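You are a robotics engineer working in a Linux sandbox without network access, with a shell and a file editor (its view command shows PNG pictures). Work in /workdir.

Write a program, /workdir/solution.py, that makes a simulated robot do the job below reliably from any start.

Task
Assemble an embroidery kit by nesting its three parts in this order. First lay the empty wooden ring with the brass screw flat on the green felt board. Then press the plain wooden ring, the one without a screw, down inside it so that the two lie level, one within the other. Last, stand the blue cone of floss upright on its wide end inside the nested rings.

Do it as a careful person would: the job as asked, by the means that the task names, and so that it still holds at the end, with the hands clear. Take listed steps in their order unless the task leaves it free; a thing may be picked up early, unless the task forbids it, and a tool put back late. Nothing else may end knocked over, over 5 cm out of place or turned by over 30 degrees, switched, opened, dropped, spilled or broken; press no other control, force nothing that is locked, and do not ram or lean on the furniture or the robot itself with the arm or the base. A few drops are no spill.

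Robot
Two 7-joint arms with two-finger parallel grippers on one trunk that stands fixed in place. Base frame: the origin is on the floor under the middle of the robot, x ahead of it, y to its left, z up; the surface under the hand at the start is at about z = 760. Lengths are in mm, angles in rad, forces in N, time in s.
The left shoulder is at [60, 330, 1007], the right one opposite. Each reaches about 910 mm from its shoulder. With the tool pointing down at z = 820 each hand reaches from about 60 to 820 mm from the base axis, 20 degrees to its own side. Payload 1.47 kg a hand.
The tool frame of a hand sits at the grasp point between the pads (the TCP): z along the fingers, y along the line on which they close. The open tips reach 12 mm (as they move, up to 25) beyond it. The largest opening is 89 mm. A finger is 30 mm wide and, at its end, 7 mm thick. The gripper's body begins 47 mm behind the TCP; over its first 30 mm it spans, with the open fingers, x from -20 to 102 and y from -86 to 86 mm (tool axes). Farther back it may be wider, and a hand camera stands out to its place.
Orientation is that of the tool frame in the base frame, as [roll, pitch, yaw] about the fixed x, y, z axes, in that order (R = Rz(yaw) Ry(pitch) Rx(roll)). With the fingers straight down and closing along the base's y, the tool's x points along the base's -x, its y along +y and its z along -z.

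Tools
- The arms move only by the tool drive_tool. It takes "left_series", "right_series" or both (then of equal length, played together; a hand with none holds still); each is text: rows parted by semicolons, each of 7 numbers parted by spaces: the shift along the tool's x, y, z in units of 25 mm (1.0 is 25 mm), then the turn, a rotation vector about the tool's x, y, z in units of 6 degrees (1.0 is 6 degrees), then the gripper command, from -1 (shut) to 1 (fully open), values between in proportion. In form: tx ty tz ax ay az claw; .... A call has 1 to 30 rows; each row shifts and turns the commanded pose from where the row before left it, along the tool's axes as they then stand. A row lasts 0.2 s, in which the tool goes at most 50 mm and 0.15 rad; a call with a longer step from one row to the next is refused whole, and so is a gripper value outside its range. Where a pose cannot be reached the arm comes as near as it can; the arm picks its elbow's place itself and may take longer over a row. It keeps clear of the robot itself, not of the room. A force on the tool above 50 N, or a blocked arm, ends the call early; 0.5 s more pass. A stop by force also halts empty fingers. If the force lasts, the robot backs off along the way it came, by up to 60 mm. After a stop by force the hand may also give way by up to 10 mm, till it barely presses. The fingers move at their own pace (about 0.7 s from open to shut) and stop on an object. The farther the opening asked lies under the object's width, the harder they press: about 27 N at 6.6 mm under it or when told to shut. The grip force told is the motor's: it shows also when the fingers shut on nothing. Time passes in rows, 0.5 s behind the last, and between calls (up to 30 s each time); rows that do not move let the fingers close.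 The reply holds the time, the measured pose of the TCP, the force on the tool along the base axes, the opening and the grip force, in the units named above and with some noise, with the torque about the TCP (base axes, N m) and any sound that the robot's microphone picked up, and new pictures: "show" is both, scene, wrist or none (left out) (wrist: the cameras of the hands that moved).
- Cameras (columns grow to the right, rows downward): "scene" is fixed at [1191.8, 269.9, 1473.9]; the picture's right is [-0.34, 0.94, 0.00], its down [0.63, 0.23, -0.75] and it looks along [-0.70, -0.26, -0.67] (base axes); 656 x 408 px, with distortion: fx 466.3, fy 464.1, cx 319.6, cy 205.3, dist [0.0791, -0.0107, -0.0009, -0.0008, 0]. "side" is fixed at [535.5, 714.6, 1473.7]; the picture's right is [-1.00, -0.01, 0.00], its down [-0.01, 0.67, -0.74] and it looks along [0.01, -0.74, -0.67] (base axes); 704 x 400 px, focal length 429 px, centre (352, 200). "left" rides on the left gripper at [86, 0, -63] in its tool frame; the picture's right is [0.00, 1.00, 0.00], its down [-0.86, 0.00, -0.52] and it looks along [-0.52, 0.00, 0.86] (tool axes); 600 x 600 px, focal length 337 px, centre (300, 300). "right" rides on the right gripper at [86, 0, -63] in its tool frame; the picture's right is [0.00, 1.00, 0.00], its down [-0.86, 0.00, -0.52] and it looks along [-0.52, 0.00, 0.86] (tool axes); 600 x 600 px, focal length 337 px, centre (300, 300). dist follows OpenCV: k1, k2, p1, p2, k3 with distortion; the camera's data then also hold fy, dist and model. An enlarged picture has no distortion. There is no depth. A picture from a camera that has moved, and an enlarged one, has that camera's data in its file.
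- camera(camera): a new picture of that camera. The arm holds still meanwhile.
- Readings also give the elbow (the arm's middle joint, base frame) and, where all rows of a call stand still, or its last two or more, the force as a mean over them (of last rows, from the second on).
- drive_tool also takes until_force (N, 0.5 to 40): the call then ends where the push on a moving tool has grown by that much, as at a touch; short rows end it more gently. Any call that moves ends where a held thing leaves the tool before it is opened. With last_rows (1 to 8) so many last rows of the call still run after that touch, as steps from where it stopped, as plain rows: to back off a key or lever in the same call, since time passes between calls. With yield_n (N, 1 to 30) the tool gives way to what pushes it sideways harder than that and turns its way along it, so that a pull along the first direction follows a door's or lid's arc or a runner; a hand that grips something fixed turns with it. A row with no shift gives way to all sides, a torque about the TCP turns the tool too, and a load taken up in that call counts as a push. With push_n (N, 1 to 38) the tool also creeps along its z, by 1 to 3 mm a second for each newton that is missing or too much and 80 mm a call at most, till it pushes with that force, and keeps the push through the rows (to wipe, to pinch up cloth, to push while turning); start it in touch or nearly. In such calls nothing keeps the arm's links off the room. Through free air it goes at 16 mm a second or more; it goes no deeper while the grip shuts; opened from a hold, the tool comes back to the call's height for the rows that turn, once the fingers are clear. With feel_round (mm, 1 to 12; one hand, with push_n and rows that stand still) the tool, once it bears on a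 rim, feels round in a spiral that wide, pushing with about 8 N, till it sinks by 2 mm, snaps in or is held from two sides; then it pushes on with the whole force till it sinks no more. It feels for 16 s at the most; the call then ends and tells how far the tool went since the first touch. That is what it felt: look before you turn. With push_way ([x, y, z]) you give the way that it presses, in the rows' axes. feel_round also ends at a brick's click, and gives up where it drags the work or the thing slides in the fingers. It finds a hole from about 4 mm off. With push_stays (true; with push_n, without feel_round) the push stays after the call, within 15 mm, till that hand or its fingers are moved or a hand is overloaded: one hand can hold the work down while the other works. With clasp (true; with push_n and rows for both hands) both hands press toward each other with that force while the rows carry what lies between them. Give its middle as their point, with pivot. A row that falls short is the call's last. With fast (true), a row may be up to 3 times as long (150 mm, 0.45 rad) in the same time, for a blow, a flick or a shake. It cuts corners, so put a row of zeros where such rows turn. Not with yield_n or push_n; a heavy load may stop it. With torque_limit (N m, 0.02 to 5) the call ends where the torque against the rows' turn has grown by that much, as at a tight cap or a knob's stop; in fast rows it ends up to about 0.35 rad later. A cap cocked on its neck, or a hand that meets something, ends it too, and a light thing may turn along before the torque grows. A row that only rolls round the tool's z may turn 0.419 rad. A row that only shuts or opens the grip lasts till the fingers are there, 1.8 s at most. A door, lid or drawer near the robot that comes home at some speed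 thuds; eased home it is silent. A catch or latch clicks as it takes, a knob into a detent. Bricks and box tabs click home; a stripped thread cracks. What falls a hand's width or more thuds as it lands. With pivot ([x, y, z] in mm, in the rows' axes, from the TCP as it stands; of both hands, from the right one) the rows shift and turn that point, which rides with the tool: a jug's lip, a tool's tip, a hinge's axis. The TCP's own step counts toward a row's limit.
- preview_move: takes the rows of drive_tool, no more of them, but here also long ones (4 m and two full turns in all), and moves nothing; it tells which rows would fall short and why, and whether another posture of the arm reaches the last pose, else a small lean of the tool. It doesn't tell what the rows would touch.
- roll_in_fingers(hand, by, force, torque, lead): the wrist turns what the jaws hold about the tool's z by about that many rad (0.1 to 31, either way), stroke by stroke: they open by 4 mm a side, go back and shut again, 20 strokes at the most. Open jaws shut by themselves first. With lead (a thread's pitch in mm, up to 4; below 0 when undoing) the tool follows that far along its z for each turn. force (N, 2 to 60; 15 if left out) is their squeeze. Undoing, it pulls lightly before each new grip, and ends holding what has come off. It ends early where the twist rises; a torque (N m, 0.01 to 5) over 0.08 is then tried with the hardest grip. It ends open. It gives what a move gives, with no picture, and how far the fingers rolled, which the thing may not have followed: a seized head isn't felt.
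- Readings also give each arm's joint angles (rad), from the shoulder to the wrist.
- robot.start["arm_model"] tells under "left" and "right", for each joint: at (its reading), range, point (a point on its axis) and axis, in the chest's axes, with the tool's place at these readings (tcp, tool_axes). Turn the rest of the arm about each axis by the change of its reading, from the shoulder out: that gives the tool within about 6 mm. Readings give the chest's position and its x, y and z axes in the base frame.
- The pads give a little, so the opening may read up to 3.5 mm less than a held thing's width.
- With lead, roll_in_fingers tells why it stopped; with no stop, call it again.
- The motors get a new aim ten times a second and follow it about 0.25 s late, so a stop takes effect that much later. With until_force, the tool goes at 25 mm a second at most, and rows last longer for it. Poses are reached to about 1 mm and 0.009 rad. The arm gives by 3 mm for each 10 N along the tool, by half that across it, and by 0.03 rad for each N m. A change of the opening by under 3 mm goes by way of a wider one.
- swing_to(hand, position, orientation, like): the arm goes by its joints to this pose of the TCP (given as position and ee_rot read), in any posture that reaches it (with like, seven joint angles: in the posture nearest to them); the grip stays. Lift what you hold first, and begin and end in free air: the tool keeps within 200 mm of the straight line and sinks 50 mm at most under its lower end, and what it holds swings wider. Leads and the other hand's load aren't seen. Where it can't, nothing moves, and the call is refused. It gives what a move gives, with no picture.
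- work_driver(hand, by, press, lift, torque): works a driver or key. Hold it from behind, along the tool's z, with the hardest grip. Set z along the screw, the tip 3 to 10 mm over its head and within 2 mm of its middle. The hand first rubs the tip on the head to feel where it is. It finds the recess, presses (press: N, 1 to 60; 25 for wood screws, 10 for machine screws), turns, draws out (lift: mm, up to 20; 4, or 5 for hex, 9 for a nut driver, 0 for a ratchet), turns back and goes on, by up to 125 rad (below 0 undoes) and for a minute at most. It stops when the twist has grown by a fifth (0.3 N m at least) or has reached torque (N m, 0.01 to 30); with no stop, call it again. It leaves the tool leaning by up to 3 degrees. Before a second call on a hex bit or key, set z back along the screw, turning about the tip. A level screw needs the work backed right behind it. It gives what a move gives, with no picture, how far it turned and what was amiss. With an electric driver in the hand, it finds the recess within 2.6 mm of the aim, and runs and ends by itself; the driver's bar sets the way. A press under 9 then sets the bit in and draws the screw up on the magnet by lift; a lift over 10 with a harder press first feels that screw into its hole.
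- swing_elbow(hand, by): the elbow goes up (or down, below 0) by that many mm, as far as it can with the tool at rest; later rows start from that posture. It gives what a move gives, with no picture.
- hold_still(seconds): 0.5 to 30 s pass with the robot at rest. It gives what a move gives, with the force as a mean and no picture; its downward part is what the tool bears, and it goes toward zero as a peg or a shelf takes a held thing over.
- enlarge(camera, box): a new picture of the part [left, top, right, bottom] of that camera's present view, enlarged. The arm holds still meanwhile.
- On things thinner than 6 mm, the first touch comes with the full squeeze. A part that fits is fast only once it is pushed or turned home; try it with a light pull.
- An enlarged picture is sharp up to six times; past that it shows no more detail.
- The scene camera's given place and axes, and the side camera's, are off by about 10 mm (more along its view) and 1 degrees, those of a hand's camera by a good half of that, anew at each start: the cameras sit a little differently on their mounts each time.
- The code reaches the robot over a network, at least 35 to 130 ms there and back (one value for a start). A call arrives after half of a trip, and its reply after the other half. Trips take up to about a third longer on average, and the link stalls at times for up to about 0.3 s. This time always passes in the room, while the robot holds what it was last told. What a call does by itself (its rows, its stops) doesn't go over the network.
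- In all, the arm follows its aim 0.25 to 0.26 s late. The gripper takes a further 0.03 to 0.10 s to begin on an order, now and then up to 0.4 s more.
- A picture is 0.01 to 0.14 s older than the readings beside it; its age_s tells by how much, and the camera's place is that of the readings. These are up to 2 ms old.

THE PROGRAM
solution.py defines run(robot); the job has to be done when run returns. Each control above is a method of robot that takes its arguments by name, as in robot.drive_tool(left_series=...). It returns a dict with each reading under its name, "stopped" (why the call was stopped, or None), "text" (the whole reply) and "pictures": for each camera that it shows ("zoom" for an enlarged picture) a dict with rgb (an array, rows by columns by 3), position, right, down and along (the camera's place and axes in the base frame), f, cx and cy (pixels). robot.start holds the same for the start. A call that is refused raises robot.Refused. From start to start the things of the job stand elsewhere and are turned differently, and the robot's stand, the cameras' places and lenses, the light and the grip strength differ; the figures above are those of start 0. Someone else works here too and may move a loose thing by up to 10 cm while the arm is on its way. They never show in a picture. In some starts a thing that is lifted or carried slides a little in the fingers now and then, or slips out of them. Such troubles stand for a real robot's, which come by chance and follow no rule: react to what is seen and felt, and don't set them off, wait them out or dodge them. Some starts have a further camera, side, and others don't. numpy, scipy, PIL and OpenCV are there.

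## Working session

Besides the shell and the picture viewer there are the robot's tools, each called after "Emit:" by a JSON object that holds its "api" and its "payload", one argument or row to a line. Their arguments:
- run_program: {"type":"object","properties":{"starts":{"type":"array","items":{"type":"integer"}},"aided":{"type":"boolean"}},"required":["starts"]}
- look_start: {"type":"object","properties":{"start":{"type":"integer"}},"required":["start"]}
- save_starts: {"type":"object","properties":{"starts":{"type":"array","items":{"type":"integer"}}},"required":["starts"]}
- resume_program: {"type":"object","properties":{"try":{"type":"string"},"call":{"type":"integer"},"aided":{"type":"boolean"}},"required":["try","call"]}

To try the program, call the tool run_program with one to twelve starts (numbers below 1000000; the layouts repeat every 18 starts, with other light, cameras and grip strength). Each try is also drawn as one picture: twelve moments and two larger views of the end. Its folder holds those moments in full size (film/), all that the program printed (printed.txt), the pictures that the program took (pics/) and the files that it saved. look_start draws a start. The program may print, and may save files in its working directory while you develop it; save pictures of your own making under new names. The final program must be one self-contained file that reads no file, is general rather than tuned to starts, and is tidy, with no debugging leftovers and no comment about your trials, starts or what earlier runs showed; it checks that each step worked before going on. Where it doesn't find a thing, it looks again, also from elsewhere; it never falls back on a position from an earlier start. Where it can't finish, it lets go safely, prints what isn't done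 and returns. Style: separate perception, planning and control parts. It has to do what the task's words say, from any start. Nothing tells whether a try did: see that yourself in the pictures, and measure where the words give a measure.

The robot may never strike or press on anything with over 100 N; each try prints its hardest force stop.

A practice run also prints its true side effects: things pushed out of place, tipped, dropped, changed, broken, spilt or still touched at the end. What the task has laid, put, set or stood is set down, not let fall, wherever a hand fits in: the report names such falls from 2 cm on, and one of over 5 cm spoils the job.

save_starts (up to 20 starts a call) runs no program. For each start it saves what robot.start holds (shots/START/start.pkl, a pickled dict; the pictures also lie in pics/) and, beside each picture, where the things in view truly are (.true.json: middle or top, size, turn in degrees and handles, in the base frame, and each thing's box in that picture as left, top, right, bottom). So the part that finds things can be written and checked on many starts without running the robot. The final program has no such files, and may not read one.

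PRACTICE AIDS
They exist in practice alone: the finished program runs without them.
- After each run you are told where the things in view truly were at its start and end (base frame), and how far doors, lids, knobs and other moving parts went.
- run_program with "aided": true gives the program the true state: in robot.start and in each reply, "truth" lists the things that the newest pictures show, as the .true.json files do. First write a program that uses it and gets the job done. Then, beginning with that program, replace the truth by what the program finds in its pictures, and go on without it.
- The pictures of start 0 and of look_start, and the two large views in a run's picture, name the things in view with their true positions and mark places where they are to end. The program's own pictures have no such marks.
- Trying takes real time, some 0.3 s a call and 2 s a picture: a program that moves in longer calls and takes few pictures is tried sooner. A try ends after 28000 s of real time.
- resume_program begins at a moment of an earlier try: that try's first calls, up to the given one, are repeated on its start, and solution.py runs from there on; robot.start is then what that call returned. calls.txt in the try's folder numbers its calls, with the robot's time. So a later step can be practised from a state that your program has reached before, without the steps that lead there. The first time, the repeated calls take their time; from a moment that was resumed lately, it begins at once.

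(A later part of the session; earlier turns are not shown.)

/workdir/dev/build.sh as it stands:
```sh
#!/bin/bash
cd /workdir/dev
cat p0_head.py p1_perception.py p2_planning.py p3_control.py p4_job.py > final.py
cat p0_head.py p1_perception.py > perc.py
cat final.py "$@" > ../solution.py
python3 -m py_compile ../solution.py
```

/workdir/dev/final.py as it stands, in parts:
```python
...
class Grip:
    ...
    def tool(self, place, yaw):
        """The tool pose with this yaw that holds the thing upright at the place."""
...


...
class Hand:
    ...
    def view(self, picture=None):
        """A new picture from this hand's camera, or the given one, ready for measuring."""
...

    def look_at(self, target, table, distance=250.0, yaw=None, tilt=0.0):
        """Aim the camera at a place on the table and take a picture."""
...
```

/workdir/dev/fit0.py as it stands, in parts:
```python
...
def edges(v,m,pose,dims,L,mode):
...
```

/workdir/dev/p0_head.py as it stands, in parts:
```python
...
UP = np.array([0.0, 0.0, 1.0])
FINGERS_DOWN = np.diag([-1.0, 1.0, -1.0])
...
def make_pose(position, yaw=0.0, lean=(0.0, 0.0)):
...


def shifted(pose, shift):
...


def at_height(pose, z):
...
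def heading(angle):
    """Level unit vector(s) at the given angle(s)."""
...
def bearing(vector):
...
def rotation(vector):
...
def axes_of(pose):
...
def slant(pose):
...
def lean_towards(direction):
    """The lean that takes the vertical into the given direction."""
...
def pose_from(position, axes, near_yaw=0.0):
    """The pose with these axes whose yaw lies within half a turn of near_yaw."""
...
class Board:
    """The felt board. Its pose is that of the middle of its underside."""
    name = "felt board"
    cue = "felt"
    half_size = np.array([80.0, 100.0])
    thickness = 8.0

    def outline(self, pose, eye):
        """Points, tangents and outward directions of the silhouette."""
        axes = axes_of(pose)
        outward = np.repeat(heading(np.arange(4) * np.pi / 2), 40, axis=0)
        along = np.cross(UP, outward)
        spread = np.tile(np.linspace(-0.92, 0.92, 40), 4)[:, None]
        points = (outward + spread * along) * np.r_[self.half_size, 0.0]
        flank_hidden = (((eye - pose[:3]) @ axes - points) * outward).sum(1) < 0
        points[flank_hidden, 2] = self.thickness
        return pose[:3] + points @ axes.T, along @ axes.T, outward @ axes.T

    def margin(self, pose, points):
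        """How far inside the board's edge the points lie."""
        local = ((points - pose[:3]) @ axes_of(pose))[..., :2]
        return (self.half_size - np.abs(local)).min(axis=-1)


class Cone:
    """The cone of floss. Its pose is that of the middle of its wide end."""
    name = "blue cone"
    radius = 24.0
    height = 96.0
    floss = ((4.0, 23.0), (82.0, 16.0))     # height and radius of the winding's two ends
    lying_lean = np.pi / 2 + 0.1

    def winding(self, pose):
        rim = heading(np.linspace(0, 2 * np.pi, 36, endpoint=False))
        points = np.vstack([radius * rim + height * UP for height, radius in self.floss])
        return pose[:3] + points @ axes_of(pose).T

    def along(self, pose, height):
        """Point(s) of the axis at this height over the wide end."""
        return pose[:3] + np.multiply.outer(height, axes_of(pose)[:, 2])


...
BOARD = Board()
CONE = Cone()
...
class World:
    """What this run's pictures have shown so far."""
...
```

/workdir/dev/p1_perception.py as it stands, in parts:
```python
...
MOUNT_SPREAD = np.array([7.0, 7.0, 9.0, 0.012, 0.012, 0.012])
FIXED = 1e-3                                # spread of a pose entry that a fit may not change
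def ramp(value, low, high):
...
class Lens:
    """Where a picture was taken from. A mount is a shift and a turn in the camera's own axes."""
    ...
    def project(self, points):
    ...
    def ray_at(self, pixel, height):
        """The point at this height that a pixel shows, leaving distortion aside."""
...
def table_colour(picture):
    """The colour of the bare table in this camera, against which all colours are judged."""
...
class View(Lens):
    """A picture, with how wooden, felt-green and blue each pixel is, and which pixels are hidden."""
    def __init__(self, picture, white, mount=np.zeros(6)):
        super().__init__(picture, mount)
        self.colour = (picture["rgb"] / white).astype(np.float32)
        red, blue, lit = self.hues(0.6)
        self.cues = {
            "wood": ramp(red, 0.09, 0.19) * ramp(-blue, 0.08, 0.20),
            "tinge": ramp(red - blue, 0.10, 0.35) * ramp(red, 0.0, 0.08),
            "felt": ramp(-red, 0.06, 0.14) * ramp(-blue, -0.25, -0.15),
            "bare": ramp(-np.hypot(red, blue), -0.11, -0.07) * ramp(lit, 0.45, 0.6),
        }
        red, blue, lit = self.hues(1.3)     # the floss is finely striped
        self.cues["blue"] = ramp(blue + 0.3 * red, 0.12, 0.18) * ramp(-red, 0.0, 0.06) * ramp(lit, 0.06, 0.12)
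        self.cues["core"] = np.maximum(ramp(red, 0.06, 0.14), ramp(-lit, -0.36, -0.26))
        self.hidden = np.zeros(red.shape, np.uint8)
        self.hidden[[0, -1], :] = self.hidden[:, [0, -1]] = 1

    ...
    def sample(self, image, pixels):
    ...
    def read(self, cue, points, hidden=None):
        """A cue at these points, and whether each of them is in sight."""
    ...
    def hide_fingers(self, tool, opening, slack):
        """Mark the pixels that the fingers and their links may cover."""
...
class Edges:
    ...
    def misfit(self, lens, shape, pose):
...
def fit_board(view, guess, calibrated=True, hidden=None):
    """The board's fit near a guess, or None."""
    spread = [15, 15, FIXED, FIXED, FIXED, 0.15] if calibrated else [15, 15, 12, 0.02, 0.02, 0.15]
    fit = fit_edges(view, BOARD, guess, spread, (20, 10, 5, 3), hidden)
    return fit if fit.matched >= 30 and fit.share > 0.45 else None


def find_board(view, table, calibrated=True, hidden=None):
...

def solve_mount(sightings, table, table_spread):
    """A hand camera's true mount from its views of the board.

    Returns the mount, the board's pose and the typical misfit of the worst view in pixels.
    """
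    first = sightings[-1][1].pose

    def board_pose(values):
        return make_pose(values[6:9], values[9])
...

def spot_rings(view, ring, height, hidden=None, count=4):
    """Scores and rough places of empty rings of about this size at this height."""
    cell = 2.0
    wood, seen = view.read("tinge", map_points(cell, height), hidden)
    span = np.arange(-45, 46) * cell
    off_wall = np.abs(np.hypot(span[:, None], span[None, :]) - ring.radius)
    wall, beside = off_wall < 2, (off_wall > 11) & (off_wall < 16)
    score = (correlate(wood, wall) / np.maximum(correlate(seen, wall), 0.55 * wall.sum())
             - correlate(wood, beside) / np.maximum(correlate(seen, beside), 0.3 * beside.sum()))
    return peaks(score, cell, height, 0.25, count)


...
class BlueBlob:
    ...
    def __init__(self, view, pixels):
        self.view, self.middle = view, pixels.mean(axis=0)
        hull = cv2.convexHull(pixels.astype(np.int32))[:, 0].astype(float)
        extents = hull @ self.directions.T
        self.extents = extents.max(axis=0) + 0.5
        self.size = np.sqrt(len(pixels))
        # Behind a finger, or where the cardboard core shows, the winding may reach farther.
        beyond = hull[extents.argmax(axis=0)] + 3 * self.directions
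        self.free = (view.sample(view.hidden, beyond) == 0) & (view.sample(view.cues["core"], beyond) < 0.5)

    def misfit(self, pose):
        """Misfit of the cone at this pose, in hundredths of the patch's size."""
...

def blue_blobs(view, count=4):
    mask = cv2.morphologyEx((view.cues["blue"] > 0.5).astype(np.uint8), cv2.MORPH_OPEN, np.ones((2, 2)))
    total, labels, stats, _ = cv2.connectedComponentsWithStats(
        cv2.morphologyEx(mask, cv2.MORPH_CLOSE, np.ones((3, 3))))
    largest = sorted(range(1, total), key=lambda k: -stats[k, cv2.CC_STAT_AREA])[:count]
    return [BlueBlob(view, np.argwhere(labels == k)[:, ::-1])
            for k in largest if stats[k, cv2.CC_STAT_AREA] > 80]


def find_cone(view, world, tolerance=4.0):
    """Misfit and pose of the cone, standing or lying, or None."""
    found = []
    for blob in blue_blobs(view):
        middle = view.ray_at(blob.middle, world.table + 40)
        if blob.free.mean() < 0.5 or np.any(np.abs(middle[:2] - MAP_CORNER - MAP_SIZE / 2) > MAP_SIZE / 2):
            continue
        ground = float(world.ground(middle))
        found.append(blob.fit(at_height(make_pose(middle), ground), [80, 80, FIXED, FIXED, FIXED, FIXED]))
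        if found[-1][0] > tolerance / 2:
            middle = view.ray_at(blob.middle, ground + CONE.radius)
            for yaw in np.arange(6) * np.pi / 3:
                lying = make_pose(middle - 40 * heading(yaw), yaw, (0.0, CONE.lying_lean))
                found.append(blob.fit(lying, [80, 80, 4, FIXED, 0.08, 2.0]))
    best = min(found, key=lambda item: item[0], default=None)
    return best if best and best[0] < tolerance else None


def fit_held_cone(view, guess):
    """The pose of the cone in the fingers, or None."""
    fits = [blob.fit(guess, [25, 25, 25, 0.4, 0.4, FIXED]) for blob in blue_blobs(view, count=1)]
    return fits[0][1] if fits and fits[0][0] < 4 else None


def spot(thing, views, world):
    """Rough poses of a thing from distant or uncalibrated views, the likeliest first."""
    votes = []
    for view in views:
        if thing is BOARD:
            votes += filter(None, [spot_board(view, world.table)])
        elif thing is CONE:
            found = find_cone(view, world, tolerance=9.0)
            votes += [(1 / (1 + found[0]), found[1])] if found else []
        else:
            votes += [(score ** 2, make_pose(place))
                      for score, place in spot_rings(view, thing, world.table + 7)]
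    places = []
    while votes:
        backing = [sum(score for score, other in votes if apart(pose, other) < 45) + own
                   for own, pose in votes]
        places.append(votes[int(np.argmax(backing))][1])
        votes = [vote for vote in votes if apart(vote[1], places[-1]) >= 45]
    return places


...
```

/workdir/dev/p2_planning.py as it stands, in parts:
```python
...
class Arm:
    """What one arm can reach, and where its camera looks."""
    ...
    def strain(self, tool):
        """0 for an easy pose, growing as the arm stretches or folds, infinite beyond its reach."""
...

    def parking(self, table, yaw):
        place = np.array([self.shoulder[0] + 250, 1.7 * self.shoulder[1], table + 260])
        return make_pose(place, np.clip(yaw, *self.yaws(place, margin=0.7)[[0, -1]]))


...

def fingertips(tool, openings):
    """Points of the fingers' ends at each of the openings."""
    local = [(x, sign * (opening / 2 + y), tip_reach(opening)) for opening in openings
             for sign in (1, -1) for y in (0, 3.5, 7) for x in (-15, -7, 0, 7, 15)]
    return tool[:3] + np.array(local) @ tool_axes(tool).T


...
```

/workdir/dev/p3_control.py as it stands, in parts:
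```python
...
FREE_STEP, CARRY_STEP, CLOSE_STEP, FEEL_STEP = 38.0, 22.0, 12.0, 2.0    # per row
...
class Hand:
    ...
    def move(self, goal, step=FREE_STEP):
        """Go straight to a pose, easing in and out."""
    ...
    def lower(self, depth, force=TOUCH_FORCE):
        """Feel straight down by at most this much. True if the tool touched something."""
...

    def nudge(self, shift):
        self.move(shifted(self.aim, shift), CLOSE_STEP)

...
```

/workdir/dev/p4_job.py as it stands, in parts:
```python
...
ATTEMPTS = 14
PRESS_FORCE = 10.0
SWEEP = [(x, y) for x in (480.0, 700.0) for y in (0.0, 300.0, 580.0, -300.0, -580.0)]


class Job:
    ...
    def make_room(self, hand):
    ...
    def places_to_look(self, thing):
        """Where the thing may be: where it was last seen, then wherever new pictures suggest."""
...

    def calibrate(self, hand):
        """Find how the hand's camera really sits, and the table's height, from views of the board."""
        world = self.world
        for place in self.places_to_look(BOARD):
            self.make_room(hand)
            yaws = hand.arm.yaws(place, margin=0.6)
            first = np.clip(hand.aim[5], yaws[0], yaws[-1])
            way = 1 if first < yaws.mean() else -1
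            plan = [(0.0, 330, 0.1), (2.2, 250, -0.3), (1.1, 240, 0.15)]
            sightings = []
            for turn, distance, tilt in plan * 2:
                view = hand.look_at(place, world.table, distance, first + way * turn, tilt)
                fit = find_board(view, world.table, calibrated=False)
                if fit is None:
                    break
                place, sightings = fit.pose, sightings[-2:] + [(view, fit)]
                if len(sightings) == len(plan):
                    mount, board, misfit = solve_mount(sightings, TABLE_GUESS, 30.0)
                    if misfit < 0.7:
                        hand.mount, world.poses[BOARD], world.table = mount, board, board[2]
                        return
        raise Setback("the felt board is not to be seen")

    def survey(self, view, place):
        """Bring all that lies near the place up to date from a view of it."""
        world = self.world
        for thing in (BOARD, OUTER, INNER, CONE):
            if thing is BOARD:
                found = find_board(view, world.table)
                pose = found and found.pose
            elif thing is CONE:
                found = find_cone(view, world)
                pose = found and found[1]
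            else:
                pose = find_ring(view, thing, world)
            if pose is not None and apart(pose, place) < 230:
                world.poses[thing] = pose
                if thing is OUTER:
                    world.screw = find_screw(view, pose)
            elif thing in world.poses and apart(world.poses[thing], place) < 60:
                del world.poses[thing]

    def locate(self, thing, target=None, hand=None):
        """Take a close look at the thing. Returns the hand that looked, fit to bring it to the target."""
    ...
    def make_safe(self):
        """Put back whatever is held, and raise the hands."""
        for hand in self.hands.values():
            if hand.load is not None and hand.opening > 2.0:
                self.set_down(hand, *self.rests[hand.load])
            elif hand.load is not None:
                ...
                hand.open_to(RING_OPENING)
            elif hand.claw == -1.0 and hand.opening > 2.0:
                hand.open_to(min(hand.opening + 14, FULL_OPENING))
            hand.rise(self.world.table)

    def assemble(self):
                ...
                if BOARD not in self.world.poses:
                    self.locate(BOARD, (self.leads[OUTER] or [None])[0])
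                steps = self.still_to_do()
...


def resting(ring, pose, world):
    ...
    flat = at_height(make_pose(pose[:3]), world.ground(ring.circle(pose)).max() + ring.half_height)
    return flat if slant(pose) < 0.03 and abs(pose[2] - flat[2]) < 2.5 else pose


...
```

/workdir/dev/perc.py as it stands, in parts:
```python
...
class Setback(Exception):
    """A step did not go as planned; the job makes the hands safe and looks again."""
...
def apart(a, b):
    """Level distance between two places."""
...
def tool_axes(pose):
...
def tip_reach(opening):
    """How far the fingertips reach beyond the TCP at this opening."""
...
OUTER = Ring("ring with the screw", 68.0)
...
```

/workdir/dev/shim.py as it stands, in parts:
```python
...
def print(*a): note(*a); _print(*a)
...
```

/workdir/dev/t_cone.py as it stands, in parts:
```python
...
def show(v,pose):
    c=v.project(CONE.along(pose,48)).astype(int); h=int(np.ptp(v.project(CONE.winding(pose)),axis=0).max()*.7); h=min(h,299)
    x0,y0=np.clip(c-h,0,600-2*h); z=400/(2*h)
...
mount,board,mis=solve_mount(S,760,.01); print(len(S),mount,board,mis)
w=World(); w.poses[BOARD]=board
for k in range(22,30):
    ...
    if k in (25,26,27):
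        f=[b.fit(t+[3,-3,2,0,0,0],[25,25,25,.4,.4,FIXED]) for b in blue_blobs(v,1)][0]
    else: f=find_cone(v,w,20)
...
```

View /tmp/sheet.png

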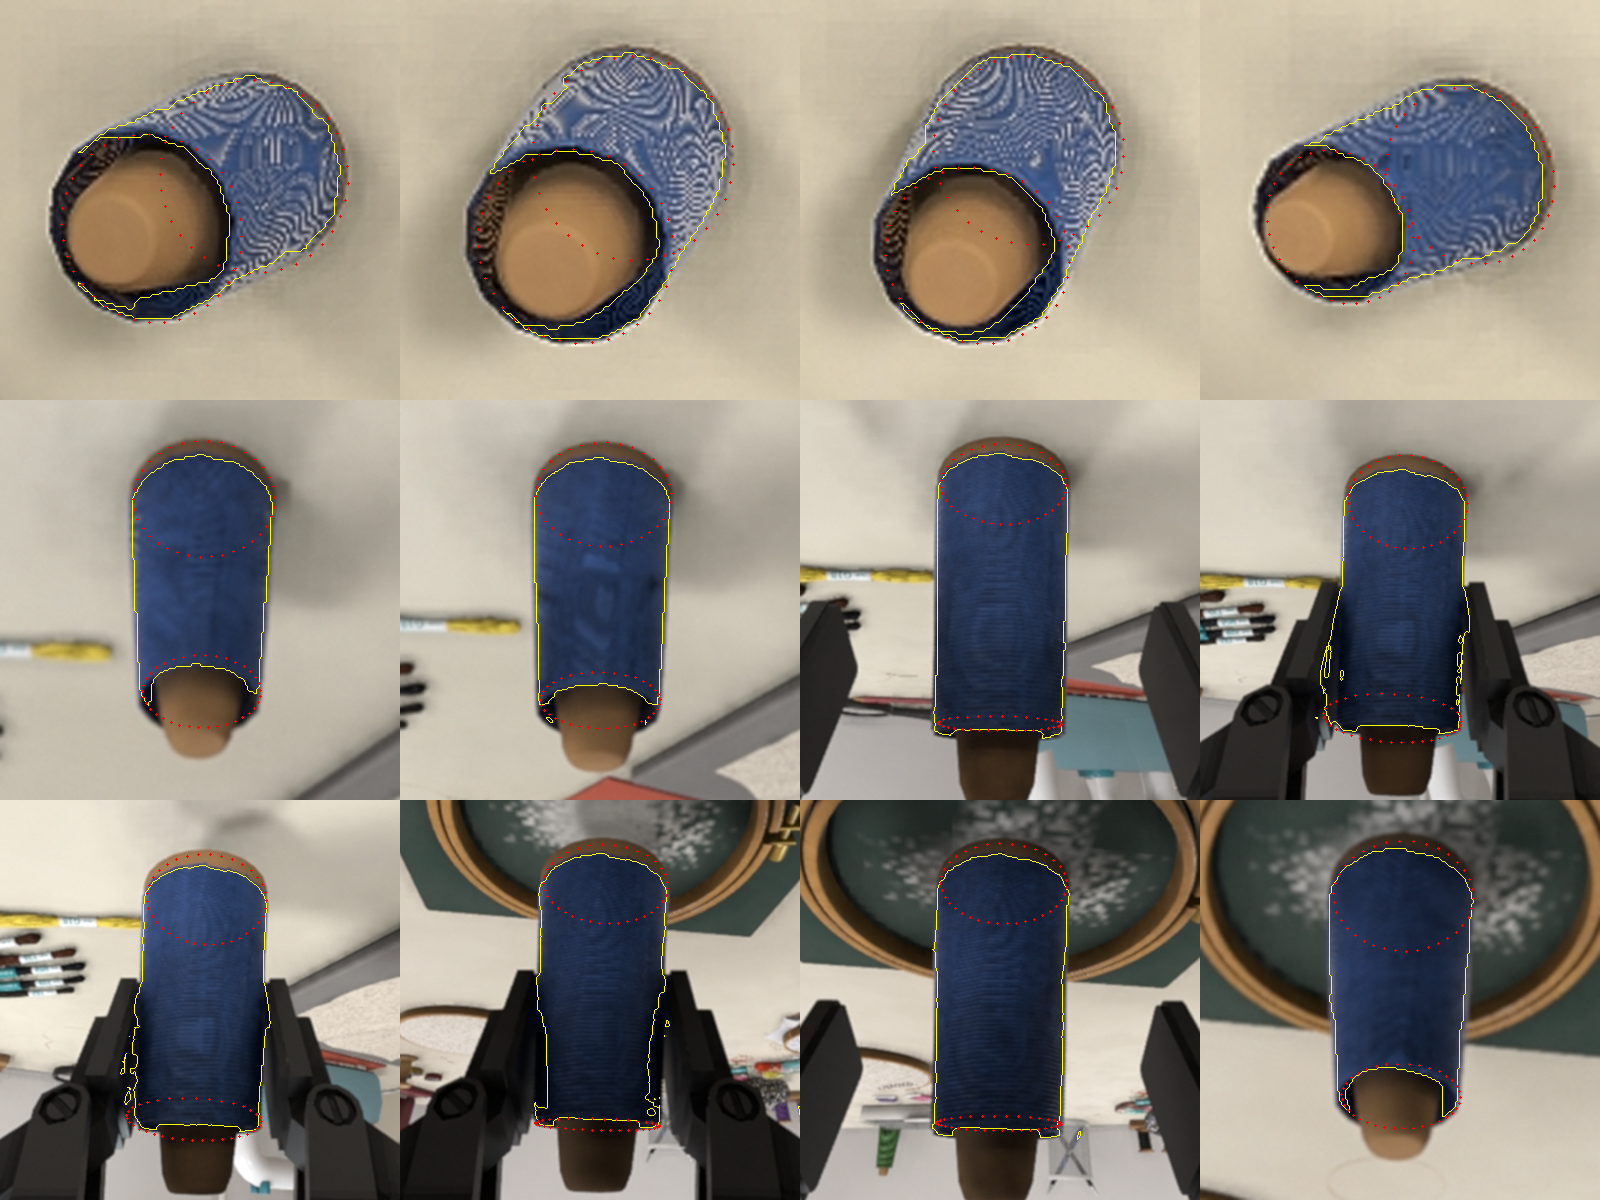

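View /tmp/bad.png

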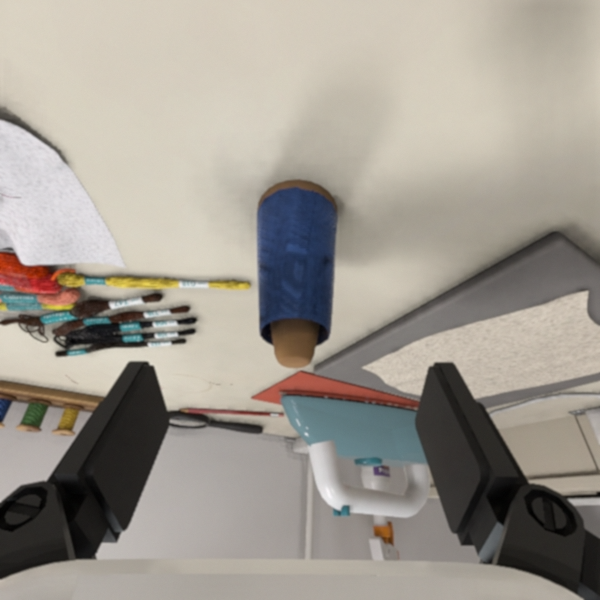

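```bash
cd /workdir/dev; python3 - <<'EOF'
s=open('p1_perception.py').read()
s=s.replace('''    mask = cv2.morphologyEx((view.cues["blue"] > 0.5).astype(np.uint8), cv2.MORPH_OPEN, np.ones((2, 2)))
''','''    mask = ((view.cues["blue"] > 0.5) & (view.hidden == 0)).astype(np.uint8)
    mask = cv2.morphologyEx(mask, cv2.MORPH_OPEN, np.ones((3, 3)))
''')
open('p1_perception.py','w').write(s)
s=open('p0_head.py').read()
s=s.replace('''    half_size = np.array([80.0, 100.0])
''','''    half_size = np.array([80.0, 100.0])
    rounding = 0.35                         # by which its eased edges draw the silhouette in
''')
s=s.replace("points = (outward + spread * along) * np.r_[self.half_size, 0.0]","points = (outward + spread * along) * np.r_[self.half_size - self.rounding, 0.0]")
open('p0_head.py','w').write(s)
EOF
./build.sh shim.py
cat > t_dims.py <<'EOF'
import sys,pickle; from final import *
np.set_printoptions(precision=2,suppress=True,linewidth=200)
d=pickle.load(open('../runs/005_start1/log.pkl','rb'))
st=pickle.load(open('../shots/1/start.pkl','rb')); white=table_colour(st['pictures']['left'])
S=[];B=[]
for k,x in enumerate(d):
    if x['side']=='left':
        v=View(x['pic'],white); v.hide_fingers(pose_from(x['p'],x['R']@FINGERS_DOWN),x['gap'],6)
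        if k in (7,9,29): S.append((v,find_board(v,760,False)))
        if k in (22,23,24,28,29):
            T=[t['centre'] for t in x['truth'] if t['name']=='floss cone' and t['centre'][1]>-300][0]
            B.append((blue_blobs(v,1)[0],make_pose(np.array(T)-[0,0,48])))
def res(x):
    out=[]
    for v,f in S:
        p=make_pose([x[6],x[7],760],x[8]); p[5]+=np.pi*np.round((f.pose[5]-p[5])/np.pi)
        out.append(f.edges.misfit(Lens(v.picture,x[:6]),BOARD,p))
    CONE.floss=((x[9],x[10]),(x[11],x[12]))
    for b,p in B:
        L=Lens(b.view.picture,x[:6]); b.view.eye=L.eye; b.view.axes=L.axes
        out.append(b.misfit(p)*b.size/100*.5)
    return np.concatenate(out)
r=least_squares(res,np.r_[np.zeros(6),465,-33,2.8,8,23,82,16],loss='soft_l1',x_scale=np.r_[MOUNT_SPREAD,5,5,.02,3,1,3,1])
print(r.x, np.median(np.abs(r.fun)))
for b,p in B: print(b.free.mean(), b.misfit(p).round(0))
EOF
python3 t_dims.py
```

```text
[  4.01   4.69  -8.92   0.     0.01  -0.   465.45 -28.39   2.79   8.6   23.33  83.74  15.73] 0.25473976801934295
0.7222222222222222 [ 1.  1.  3.  5.  6.  9. 11. 15. 19.  0. 13.  9.  6.  4.  2.  1. -0. -2.  0. -1. -0.  0.  1.  0.  0.  0.  0.  0.  0.  0.  0.  0.  2.  2.  1.  1.]
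0.75 [ 1.  0.  1.  2.  3.  5.  7.  9. 12. 17. 12.  8.  5.  4.  2.  1.  0. -1.  0. -0. -0.  0.  1.  0.  0.  0.  0.  0.  0.  0.  0.  0.  2.  1.  1.  1.]
0.6666666666666666 [ 1.  0.  0.  0.  0.  0. -0. -0. -1. -0. -1. -1. -1. -1. -1. -1. -1. -1. -1. -1. -0.  0.  0.  0.  0.  0.  0.  0.  0.  0.  0.  0.  0.  0.  1.  1.]
0.6666666666666666 [-1. -0. -1. -1. -1. -1. -1. -1. -1.  0. -1. -1. -0. -0. -0. -0. -1. -1. -1. -1. -0. -0. -0. -0.  0. -0.  0. -0.  0.  0.  0.  0. -0. -0. -1. -1.]
0.6944444444444444 [ 0. -1. -0. -0. -0.  0.  1.  2.  5.  9.  8.  5.  3.  2.  1.  1.  0. -0. -0. -1. -1. -0.  0.  0.  0.  0.  0.  0.  0.  0.  0.  0.  0.  0. -0. -0.]
```

```bash
cd /workdir/dev; python3 - <<'EOF'
s=open('p0_head.py').read()
s=s.replace("floss = ((4.0, 23.0), (82.0, 16.0))","floss = ((8.5, 23.3), (84.0, 15.8))")
s=s.replace('''    def winding(self, pose):
        rim = heading(np.linspace(0, 2 * np.pi, 36, endpoint=False))
        points = np.vstack([radius * rim + height * UP for height, radius in self.floss])
        return pose[:3] + points @ axes_of(pose).T
''','''    def winding(self, pose, eye):
        """The rims of the winding, and the halves of them that face the eye."""
        axes = axes_of(pose)
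        facing = bearing((eye - pose[:3]) @ axes)
        rim = heading(facing + np.linspace(-np.pi / 2, 1.5 * np.pi, 37))
        points = pose[:3] + np.stack([r * rim + z * UP for z, r in self.floss], axis=1) @ axes.T
        return points.reshape(-1, 3), points[:19].reshape(-1, 3)
''')
open('p0_head.py','w').write(s)
s=open('p1_perception.py').read()
s=s.replace('''        self.cues["core"] = np.maximum(ramp(red, 0.06, 0.14), ramp(-lit, -0.36, -0.26))
''','')
a=s.index("        # Behind a finger, or where"); b=s.index("def blue_blobs")
s=s[:a]+'''        self.free = view.sample(view.hidden, hull[extents.argmax(axis=0)] + 3 * self.directions) == 0

    def misfit(self, pose):
        """Misfit of the cone at this pose, in hundredths of the patch's size.

        The patch spans at least the winding's near half and at most the whole of it.
        """
        most, least = ((self.view.project(points) @ self.directions.T).max(axis=0) - self.extents
                       for points in CONE.winding(pose, self.view.eye))
        return (np.minimum(most, 0) + np.maximum(least, 0) * self.free) * 100 / self.size

    def fit(self, pose_at, freedoms):
        """The typical misfit and the best pose; pose_at takes one value of about 1 per freedom."""
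        result = least_squares(lambda c: np.r_[self.misfit(pose_at(c)), 2 * c], np.zeros(freedoms),
                               loss="soft_l1", f_scale=2.0, max_nfev=40)
        return float(np.sqrt(2 * result.cost / len(self.directions))), pose_at(result.x)

    def fit_standing(self, ground):
        guess = at_height(make_pose(self.view.ray_at(self.middle, ground + 40)), ground)
        return self.fit(lambda c: shifted(guess, np.r_[80 * c, 0.0]), 2)

    def fit_lying(self, ground, yaw):
        middle = self.view.ray_at(self.middle, ground + CONE.radius)
        guess = make_pose(middle - 40 * heading(yaw), yaw, (0.0, CONE.lying_lean))
        return self.fit(lambda c: guess + c * [80, 80, 3, 0, 0.06, 2], 6)


'''+s[b:]
a=s.index("        found.append(blob.fit(at_height"); b=s.index("    best = min(found")
s=s[:a]+'''        found.append(blob.fit_standing(ground))
        if found[-1][0] > tolerance / 2:
            found += [blob.fit_lying(ground, yaw) for yaw in np.arange(6) * np.pi / 3]
'''+s[b:]
a=s.index("def fit_held_cone"); b=s.index("def spot(")
s=s[:a]+'''def fit_held_cone(view, guess, tool):
    """The pose of the cone in the fingers, where it may have slid or swung between the pads, or None."""
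    axes = axes_of(tool)

    def pose_at(change):
        swing = rotation(0.05 * change[3] * axes[:, 1])
        place = tool[:3] + swing @ (guess - tool)[:3] + axes @ (change[:3] * [4, 3, 5])
        return make_pose(place, 0.0, lean_towards(swing @ axes_of(guess)[:, 2]))

    fits = [blob.fit(pose_at, 4) for blob in blue_blobs(view, count=2)]
    misfit, pose = min(fits, key=lambda item: item[0], default=(np.inf, None))
    return pose if misfit < 4 else None


'''+s[b:]
s=s.replace("return fit if fit.matched >= 30 and fit.share > 0.45 else None","return fit if fit.matched >= 30 and fit.share > 0.55 and slant(fit.pose) < 0.06 else None")
open('p1_perception.py','w').write(s)
s=open('p4_job.py').read()
s=s.replace("fit_held_cone(view, guess)","fit_held_cone(view, guess, hand.pose)")
open('p4_job.py','w').write(s)
s=open('t_cone.py').read()
s=s.replace("CONE.winding(pose)","CONE.winding(pose,v.eye)[0]")
s=s.replace("w=World();","mount=np.r_[4.01,4.69,-8.92,MM];w=World();").replace("f=[b.fit(t+[3,-3,2,0,0,0],[25,25,25,.4,.4,FIXED]) for b in blue_blobs(v,1)][0]","f=(0,fit_held_cone(v,t+[2,-1,2,0,0,0],tool))")
open('t_cone.py','w').write(s)
EOF
./build.sh shim.py; sed -i 's/print(r.x, np/print(r.x[3:6].tolist(), np/; s/^for b,p in B: print.*//' t_dims.py; MM=$(python3 t_dims.py | sed 's/\].*/]/'); echo $MM; sed -i "s/MM\]/$(echo $MM | tr -d '[]')]/" t_cone.py; python3 t_cone.py
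```

```text
[0.0002592272427174193, 0.014318656630524253, -0.002741512872801301]
18 (1.3554717557791602, array([774.18, 359.69, 760.  ,   0.  ,   0.  ,   0.  ]))
24 (1.6197321436634984, array([774.29, 359.73, 760.  ,   0.  ,   0.  ,   0.  ]))
52 (1.5988508031449218, array([774.47, 359.68, 760.  ,   0.  ,   0.  ,   0.  ]))
49 (2.410318277223827, array([775.25, 359.51, 760.  ,   0.  ,   0.  ,   0.  ]))
held_outer_board 50 0.78125 [471.05 -17.53 749.17  -0.01  -0.     2.8 ]
outer_on_board 117 0.8796992481203008 [465.33 -29.04 749.9   -0.01  -0.01   2.8 ]
end 141 0.88125 [470.36 -30.33 751.11  -0.01  -0.01   2.81]
2 [-3.06  3.43 -9.09  0.01  0.02 -0.01] [464.69 -35.49 760.01   0.     0.     2.79] 0.11278480940266135
22 cone (1.6771664899942873, array([726.74, 357.78, 760.  ,   0.  ,   0.  ,   0.  ])) [726. 358. 760.]
23 cone (1.6486428267166429, array([726.44, 357.87, 760.  ,   0.  ,   0.  ,   0.  ])) [726. 358. 760.]
24 cone_in (0.3325894551615276, array([726.98, 358.22, 760.  ,   0.  ,   0.  ,   0.  ])) [726. 358. 760.]
25 cone_grip (0, array([727.05, 357.25, 760.24,  -0.01,   0.02,   0.  ])) [727. 357. 760.]
26 cone_held (0, array([726.87, 357.35, 799.45,  -0.01,   0.01,   0.  ])) [726. 357. 799.]
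27 cone_over (0, array([462.62, -32.23, 800.45,   0.  ,   0.02,   0.  ])) [463. -32. 800.]
28 cone_rel (0.47085380443275887, array([463.89, -31.9 , 768.  ,   0.  ,   0.  ,   0.  ])) [464. -32. 768.]
29 end (0.4285852178671913, array([464.41, -32.15, 768.  ,   0.  ,   0.  ,   0.  ])) [464. -32. 768.]
```

View /tmp/sheet.png

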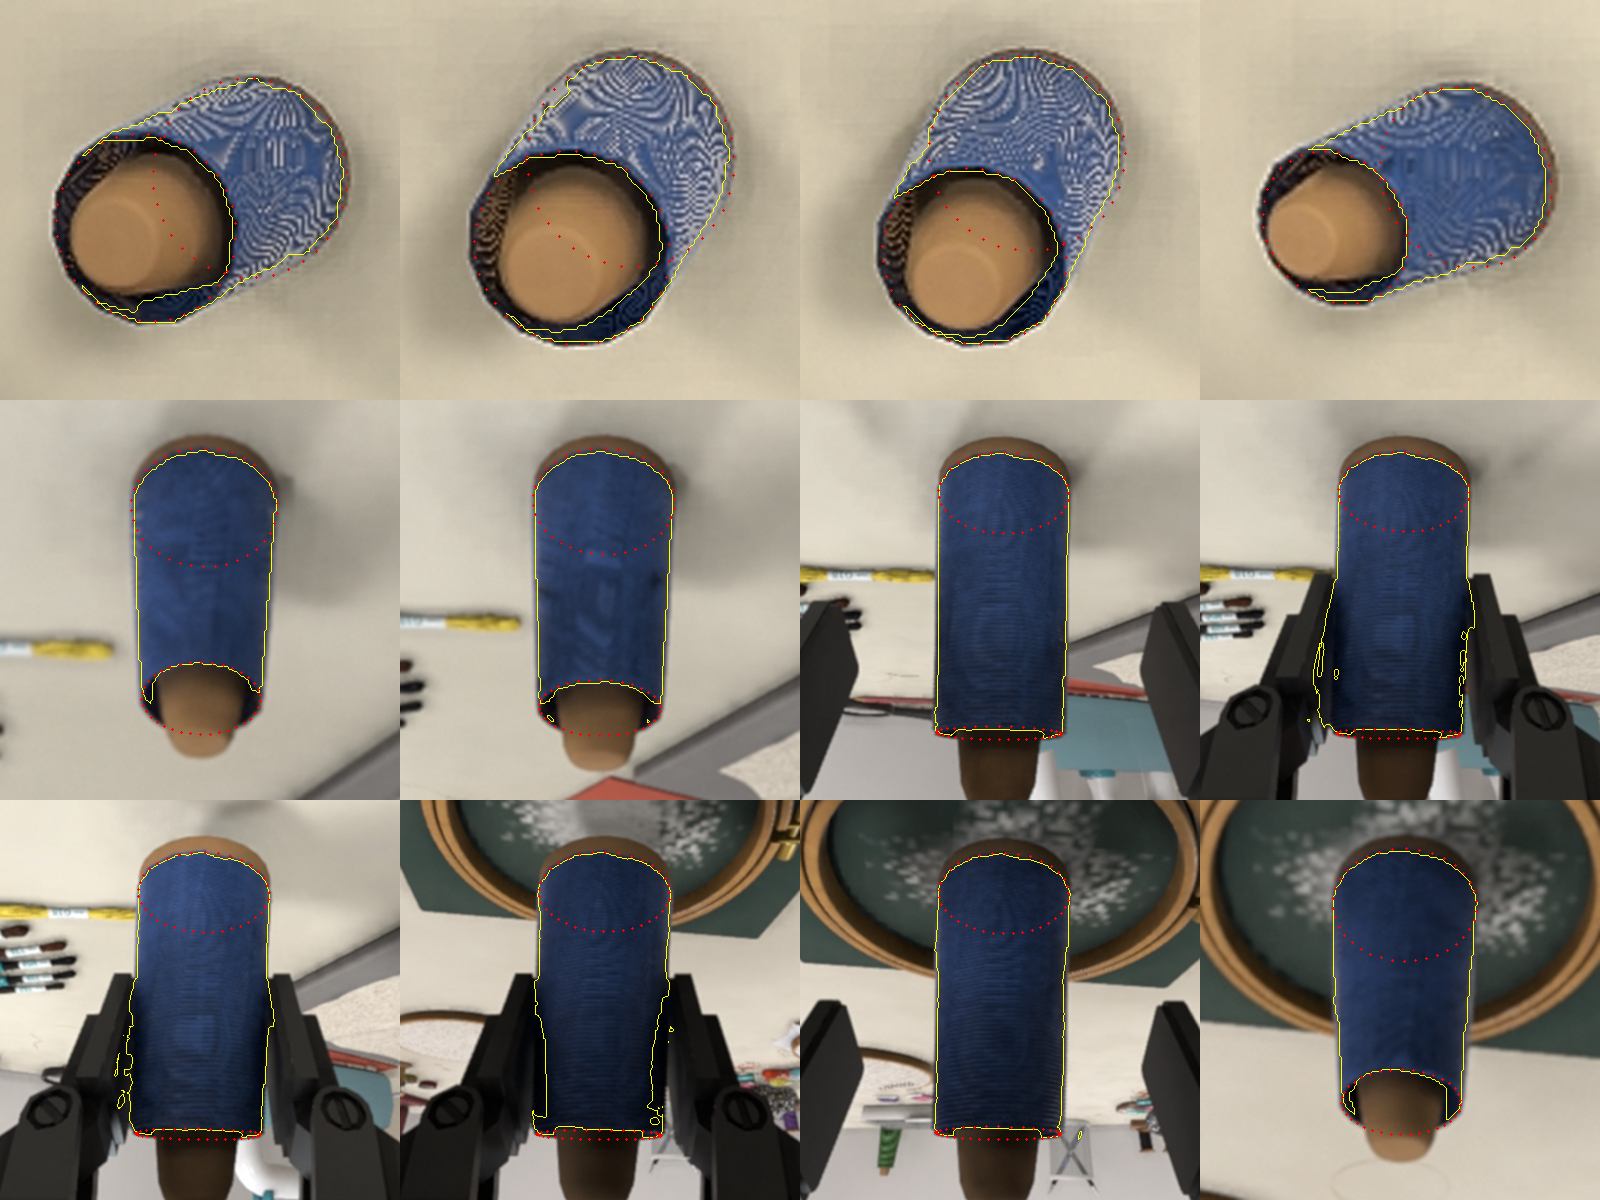

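```bash
cd /workdir/dev; python3 - <<'EOF'
s=open('p1_perception.py').read()
a=s.index("def solve_mount"); b=s.index("def spot_rings")
s=s[:a]+'''def solve_mount(sightings, table):
    """A hand camera's true mount from its views of the board.

    Returns the mount, the board's pose and the typical misfit of the worst view in pixels.
    """
    def misfits(values):
        result = []
        for view, fit in sightings:
            yaw = values[8] + np.pi * np.round((fit.pose[5] - values[8]) / np.pi)
            result.append(fit.edges.misfit(Lens(view.picture, values[:6]), BOARD,
                                           make_pose([*values[6:8], table], yaw)))
        return result

    values = np.r_[np.zeros(6), sightings[-1][1].pose[[0, 1, 5]]]
    for loss in ("soft_l1", "cauchy"):
        values = least_squares(lambda v: np.concatenate([*misfits(v), v[:6] / MOUNT_SPREAD]), values,
                               loss=loss, f_scale=0.6, x_scale=np.r_[MOUNT_SPREAD, 10, 10, 0.02]).x
    return (values[:6], make_pose([*values[6:8], table], values[8]),
            max(np.median(np.abs(m)) for m in misfits(values)))


'''+s[b:]
open('p1_perception.py','w').write(s)

s=open('p4_job.py').read()
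a=s.index("    def calibrate"); b=s.index("    def survey")
s=s[:a]+'''    def sight_board(self, hand, place):
        """Views of the board from three sides, or None. The first hand also feels how high it lies."""
        world = self.world
        yaws = hand.arm.yaws(place, margin=0.6)
        first = np.clip(hand.aim[5], yaws[0], yaws[-1])
        way = 1 if first < yaws.mean() else -1
        sightings = []
        for turn, distance, tilt in CALIBRATION_VIEWS:
            if len(sightings) == 2 and all(each.mount is None for each in self.hands.values()):
                world.table = hand.feel_height(board_spot(hand.arm, place)) - BOARD.thickness
            view = hand.look_at(place, world.table, distance, first + way * turn, tilt)
            fit = find_board(view, world.table, calibrated=False)
            if fit is None:
                return None
            sightings.append((view, fit))
            place = fit.pose
        return sightings

    def calibrate(self, hand):
        """Find how the hand's camera really sits."""
        for place in self.places_to_look(BOARD):
            for _ in range(2):
                sightings = self.sight_board(self.make_room(hand), place)
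                if sightings is None:
                    break
                mount, place, misfit = solve_mount(sightings, self.world.table)
                if misfit < 0.7:
                    hand.mount, self.world.poses[BOARD] = mount, place
                    return
        raise Setback("the felt board is not to be seen")

'''+s[b:]
s=s.replace("PRESS_FORCE = 10.0\n","PRESS_FORCE = 10.0\nCALIBRATION_VIEWS = [(0.0, 330, 0.1), (2.2, 250, -0.3), (1.1, 240, 0.15)]    # turn, distance, tilt\n")
s=s.replace("abs(pose[2] - flat[2]) < 2.5","abs(pose[2] - flat[2]) < 4")
s=s.replace("elif hand.claw == -1.0 and hand.opening > 2.0:","elif hand.claw == -1.0:")
open('p4_job.py','w').write(s)

s=open('p2_planning.py').read()
s=s.replace('''def fingertips(''','''def board_spot(arm, board):
    """A point on the felt, a little nearer to the arm than the board's middle."""
    return board[:3] + 40 * heading(bearing(arm.shoulder - board[:3])) + BOARD.thickness * UP


def fingertips(''')
s=s.replace('''    def parking(self''','''    def pointing_at(self, point, yaw):
        """The pose that puts the shut fingers' tips on a point, leaning out no more than is needed."""
        yaw = np.clip(yaw, *self.yaws(point)[[0, -1]])
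        way = heading(bearing(point - self.shoulder) - yaw - np.pi / 2)[:2]
        tools = [make_pose(point, yaw, lean * way) for lean in (0.0, 0.15, 0.3, 0.45)]
        tools = [shifted(tool, -tip_reach(0.0) * tool_axes(tool)[:, 2]) for tool in tools]
        return min(tools, key=lambda tool: self.strain(shifted(tool, 20 * UP)) + 20 * slant(tool))

    def parking(self''')
open('p2_planning.py','w').write(s)
EOF
grep -n "pointing_at" *.py; cat > t_reach.py <<'EOF'
import pickle,json; from final import *
np.set_printoptions(precision=2,suppress=True,linewidth=200)
for s in range(18):
    st=pickle.load(open(f'../shots/{s}/start.pkl','rb'))
    T={}
    import glob
    for f in glob.glob(f'../shots/{s}/pics/*.true.json'):
        j=json.load(open(f)); j=j if isinstance(j,list) else j.get('things',j)
        for t in j:
            if t['name']=='floss cone' and t['centre'][1]<-380: continue
            T[t['name']]=t.get('top',t.get('centre'))
    L,R=Arm(st,'left'),Arm(st,'right')
    b=np.array(T['felt bead board'],float)
    print(s,{k[:7]:T.get(k) for k in ('felt bead board','outer ring','inner hoop ring','floss cone')},[ (round(apart(b,a.shoulder)), round(a.strain(make_pose(board_spot(a,b)+24*UP)),2)) for a in (L,R)])
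EOF
./build.sh shim.py; python3 t_reach.py
```

```text
p2_planning.py:48:    def pointing_at(self, point, yaw):
0 {'felt be': [566.0, 9.0, 764.0], 'outer r': [543.0, 288.0, 760.0], 'inner h': [503.0, -310.0, 765.0], 'floss c': [775.0, 360.0, 808.0]} [(599, 0.0), (609, 0.0)]
1 {'felt be': [464.0, -28.0, 764.0], 'outer r': [520.0, 411.0, 760.0], 'inner h': [448.0, -283.0, 765.0], 'floss c': [726.0, 358.0, 808.0]} [(540, 0.0), (504, 0.0)]
2 {'felt be': [425.0, 13.0, 764.0], 'outer r': [423.0, 284.0, 760.0], 'inner h': [447.0, -338.0, 765.0], 'floss c': [610.0, 376.0, 808.0]} [(483, 0.0), (501, 0.0)]
3 {'felt be': [447.0, -216.0, 764.0], 'outer r': [470.0, 69.0, 760.0], 'inner h': [497.0, -490.0, 765.0], 'floss c': [663.0, 313.0, 808.0]} [(669, 0.0), (404, 0.0)]
4 {'felt be': [480.0, -46.0, 764.0], 'outer r': [512.0, 249.0, 760.0], 'inner h': [474.0, -358.0, 765.0], 'floss c': [700.0, 445.0, 808.0]} [(564, 0.0), (507, 0.0)]
5 {'felt be': [570.0, -20.0, 764.0], 'outer r': [396.0, 179.0, 760.0], 'inner h': [403.0, -379.0, 765.0], 'floss c': [684.0, 371.0, 808.0]} [(618, 0.0), (597, 0.0)]
6 {'felt be': [555.0, 32.0, 764.0], 'outer r': [659.0, 288.0, 760.0], 'inner h': [483.0, -380.0, 765.0], 'floss c': [764.0, 331.0, 808.0]} [(577, 0.0), (613, 0.0)]
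7 {'felt be': [529.0, -43.0, 764.0], 'outer r': [474.0, 207.0, 760.0], 'inner h': [546.0, -300.0, 765.0], 'floss c': [727.0, 271.0, 808.0]} [(599, 0.0), (550, 0.0)]
8 {'felt be': [708.0, -92.0, 764.0], 'outer r': [472.0, 285.0, 760.0], 'inner h': [456.0, -334.0, 765.0], 'floss c': [665.0, 233.0, 808.0]} [(773, inf), (690, np.float64(0.19))]
9 {'felt be': [507.0, -112.0, 764.0], 'outer r': [482.0, 162.0, 760.0], 'inner h': [490.0, -458.0, 765.0], 'floss c': [670.0, 308.0, 808.0]} [(628, 0.0), (497, 0.0)]
10 {'felt be': [480.0, -29.0, 764.0], 'outer r': [516.0, 315.0, 760.0], 'inner h': [530.0, -353.0, 765.0], 'floss c': [632.0, 430.0, 808.0]} [(552, 0.0), (517, 0.0)]
11 {'felt be': [451.0, -38.0, 764.0], 'outer r': [482.0, 402.0, 760.0], 'inner h': [469.0, -331.0, 765.0], 'floss c': [701.0, 394.0, 808.0]} [(537, 0.0), (488, 0.0)]
12 {'felt be': [510.0, -58.0, 764.0], 'outer r': [595.0, 203.0, 760.0], 'inner h': [435.0, -528.0, 765.0], 'floss c': [706.0, 297.0, 808.0]} [(594, 0.0), (526, 0.0)]
13 {'felt be': [523.0, 87.0, 764.0], 'outer r': [567.0, 360.0, 760.0], 'inner h': [496.0, -158.0, 765.0], 'floss c': [774.0, 432.0, 808.0]} [(523, 0.0), (623, 0.0)]
14 {'felt be': [620.0, -120.0, 764.0], 'outer r': [453.0, 72.0, 760.0], 'inner h': [508.0, -483.0, 765.0], 'floss c': [753.0, 250.0, 808.0]} [(718, np.float64(0.99)), (598, 0.0)]
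15 {'felt be': [534.0, -57.0, 764.0], 'outer r': [495.0, 233.0, 760.0], 'inner h': [495.0, -306.0, 765.0], 'floss c': [860.0, 395.0, 808.0]} [(612, 0.0), (547, 0.0)]
16 {'felt be': [548.0, 7.0, 764.0], 'outer r': [619.0, 201.0, 760.0], 'inner h': [493.0, -386.0, 765.0], 'floss c': [780.0, 401.0, 808.0]} [(585, 0.0), (593, 0.0)]
17 {'felt be': [504.0, -51.0, 764.0], 'outer r': [504.0, 252.0, 760.0], 'inner h': [440.0, -381.0, 765.0], 'floss c': [579.0, 338.0, 808.0]} [(585, 0.0), (524, 0.0)]
```

```bash
cd /workdir/dev; python3 - <<'EOF'
s=open('p2_planning.py').read()
a=s.index("    def pointing_at"); b=s.index("    def parking")
s=s[:a]+s[b:]
open('p2_planning.py','w').write(s)
s=open('p3_control.py').read()
s=s.replace('''    def nudge(''','''    def feel_height(self, point):
        """The height of the surface at about this point, from a light touch with the shut fingers."""
        self.claw = -1.0
        self.move(make_pose(point + (tip_reach(0.0) + 25) * UP, self.aim[5]), CARRY_STEP)
        if not self.lower(50):
            raise Setback(f"the {self.side} hand feels no surface")
        return self.pose[2] - tip_reach(0.0)

    def nudge(''')
open('p3_control.py','w').write(s)
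s=open('p4_job.py').read()
s=s.replace("self.locate(BOARD, (self.leads[OUTER] or [None])[0])","self.locate(BOARD)")
open('p4_job.py','w').write(s)
EOF
./build.sh shim.py
```

```text
(no output)
```

Emit:
{"api": "run_program", "payload": {
  "starts": [0,8],
  "aided": true
}}

```text
start 0: the program ran to its end; ended at 290 s after 142 calls; force stops 0; side effects: none; picture: runs/008_start0/film.png
truly, at the start (base frame, mm): outer hoop ring middle [548.0, 253.0, 765.0], turned -90.0 degrees; felt bead board middle [566.0, 9.0, 764.0], turned 16.0 degrees; inner hoop ring middle [503.0, -310.0, 765.0], turned -10.0 degrees; outer ring top [543.0, 288.0, 760.0], turned -90.0 degrees; floss cone middle [775.0, 360.0, 808.0], turned 7.0 degrees; outer ring half middle [543.0, 331.0, 765.0], turned to 0.0 degrees (shut 0.0, open 3.0); outer ring screw middle [618.0, 281.0, 765.0], turned to 0.0 degrees (shut 0.0, open 2880.0); practice hoop middle [790.0, -248.0, 765.0], turned -70.0 degrees
truly, at the end (base frame, mm): outer hoop ring middle [568.0, -27.0, 773.0], turned -95.0 degrees; felt bead board middle [566.0, 9.0, 764.0], turned 16.0 degrees; inner hoop ring middle [566.0, 8.0, 773.0], turned -13.0 degrees; outer ring top [566.0, 8.0, 768.0], turned -95.0 degrees; floss cone middle [775.0, 360.0, 808.0], turned 7.0 degrees
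truly, parts that move: outer ring half turns from 0 (shut) to 3 (open) degrees: 0 at the start, 0 to 0 on the way, 0 at the end; outer ring screw turns from 0 (shut) to 2880 (open) degrees: 0 at the start, 0 to 0 on the way, 0 at the end; practice hoop screw turns from -360 (shut) to 0 (open) degrees: 0 at the start, 0 to 0 on the way, 0 at the end; hoop thumb screw turns from -360 (shut) to 360 (open) degrees: -0 at the start, -0 to -0 on the way, -0 at the end; winder chuck turns from 0 (shut) to 360 (open) degrees: 0 at the start, 0 to 0 on the way, 0 at the end; winder crank turns from 0 (shut) to 360 (open) degrees: 0 at the start, 0 to 0 on the way, 0 at the end
Setback: the right hand finds no place to look from
Setback: the right hand finds no place to look from
Setback: the right hand finds no place to look from
Setback: the right hand finds no place to look from
Not done: lay the ring with the screw on the board; put the plain ring inside it; press the plain ring level; stand the cone inside the rings

start 8: the program ran to its end; ended at 235 s after 112 calls; force stops 0; side effects: none; picture: runs/008_start8/film.png
truly, at the start (base frame, mm): outer hoop ring middle [447.0, 260.0, 765.0], turned -142.0 degrees; felt bead board middle [708.0, -92.0, 764.0], turned 94.0 degrees; inner hoop ring middle [456.0, -334.0, 765.0], turned -113.0 degrees; outer ring top [472.0, 285.0, 760.0], turned -142.0 degrees; floss cone middle [665.0, 233.0, 808.0], turned 94.0 degrees; outer ring screw middle [512.0, 221.0, 765.0], turned to 0.0 degrees (shut 0.0, open 2880.0); outer ring half middle [506.0, 311.0, 765.0], turned to 0.0 degrees (shut 0.0, open 3.0)
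truly, at the end (base frame, mm): outer hoop ring middle [683.0, -113.0, 773.0], turned -143.0 degrees; felt bead board middle [708.0, -92.0, 764.0], turned 94.0 degrees; inner hoop ring middle [709.0, -89.0, 773.0], turned -114.0 degrees; outer ring top [708.0, -88.0, 768.0], turned -143.0 degrees; floss cone middle [665.0, 233.0, 808.0], turned 94.0 degrees; winder crank middle [684.0, -680.0, 823.0], turned to 0.0 degrees (shut 0.0, open 360.0)
truly, parts that move: outer ring screw turns from 0 (shut) to 2880 (open) degrees: 0 at the start, 0 to 0 on the way, 0 at the end; outer ring half turns from 0 (shut) to 3 (open) degrees: 0 at the start, 0 to 0 on the way, 0 at the end; winder crank turns from 0 (shut) to 360 (open) degrees: 0 at the start, 0 to 0 on the way, 0 at the end; practice hoop screw turns from -360 (shut) to 0 (open) degrees: 0 at the start, 0 to 0 on the way, 0 at the end; hoop thumb screw turns from -360 (shut) to 360 (open) degrees: -0 at the start, -0 to -0 on the way, -0 at the end; winder chuck turns from 0 (shut) to 360 (open) degrees: 0 at the start, 0 to 0 on the way, 0 at the end
Setback: the right hand finds no place to look from
Setback: the left hand finds no place to look from
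Setback: the left hand finds no place to look from
Setback: the left hand finds no place to look from
Setback: the left hand finds no place to look from
Not done: lay the ring with the screw on the board; put the plain ring inside it; press the plain ring level; stand the cone inside the rings
```

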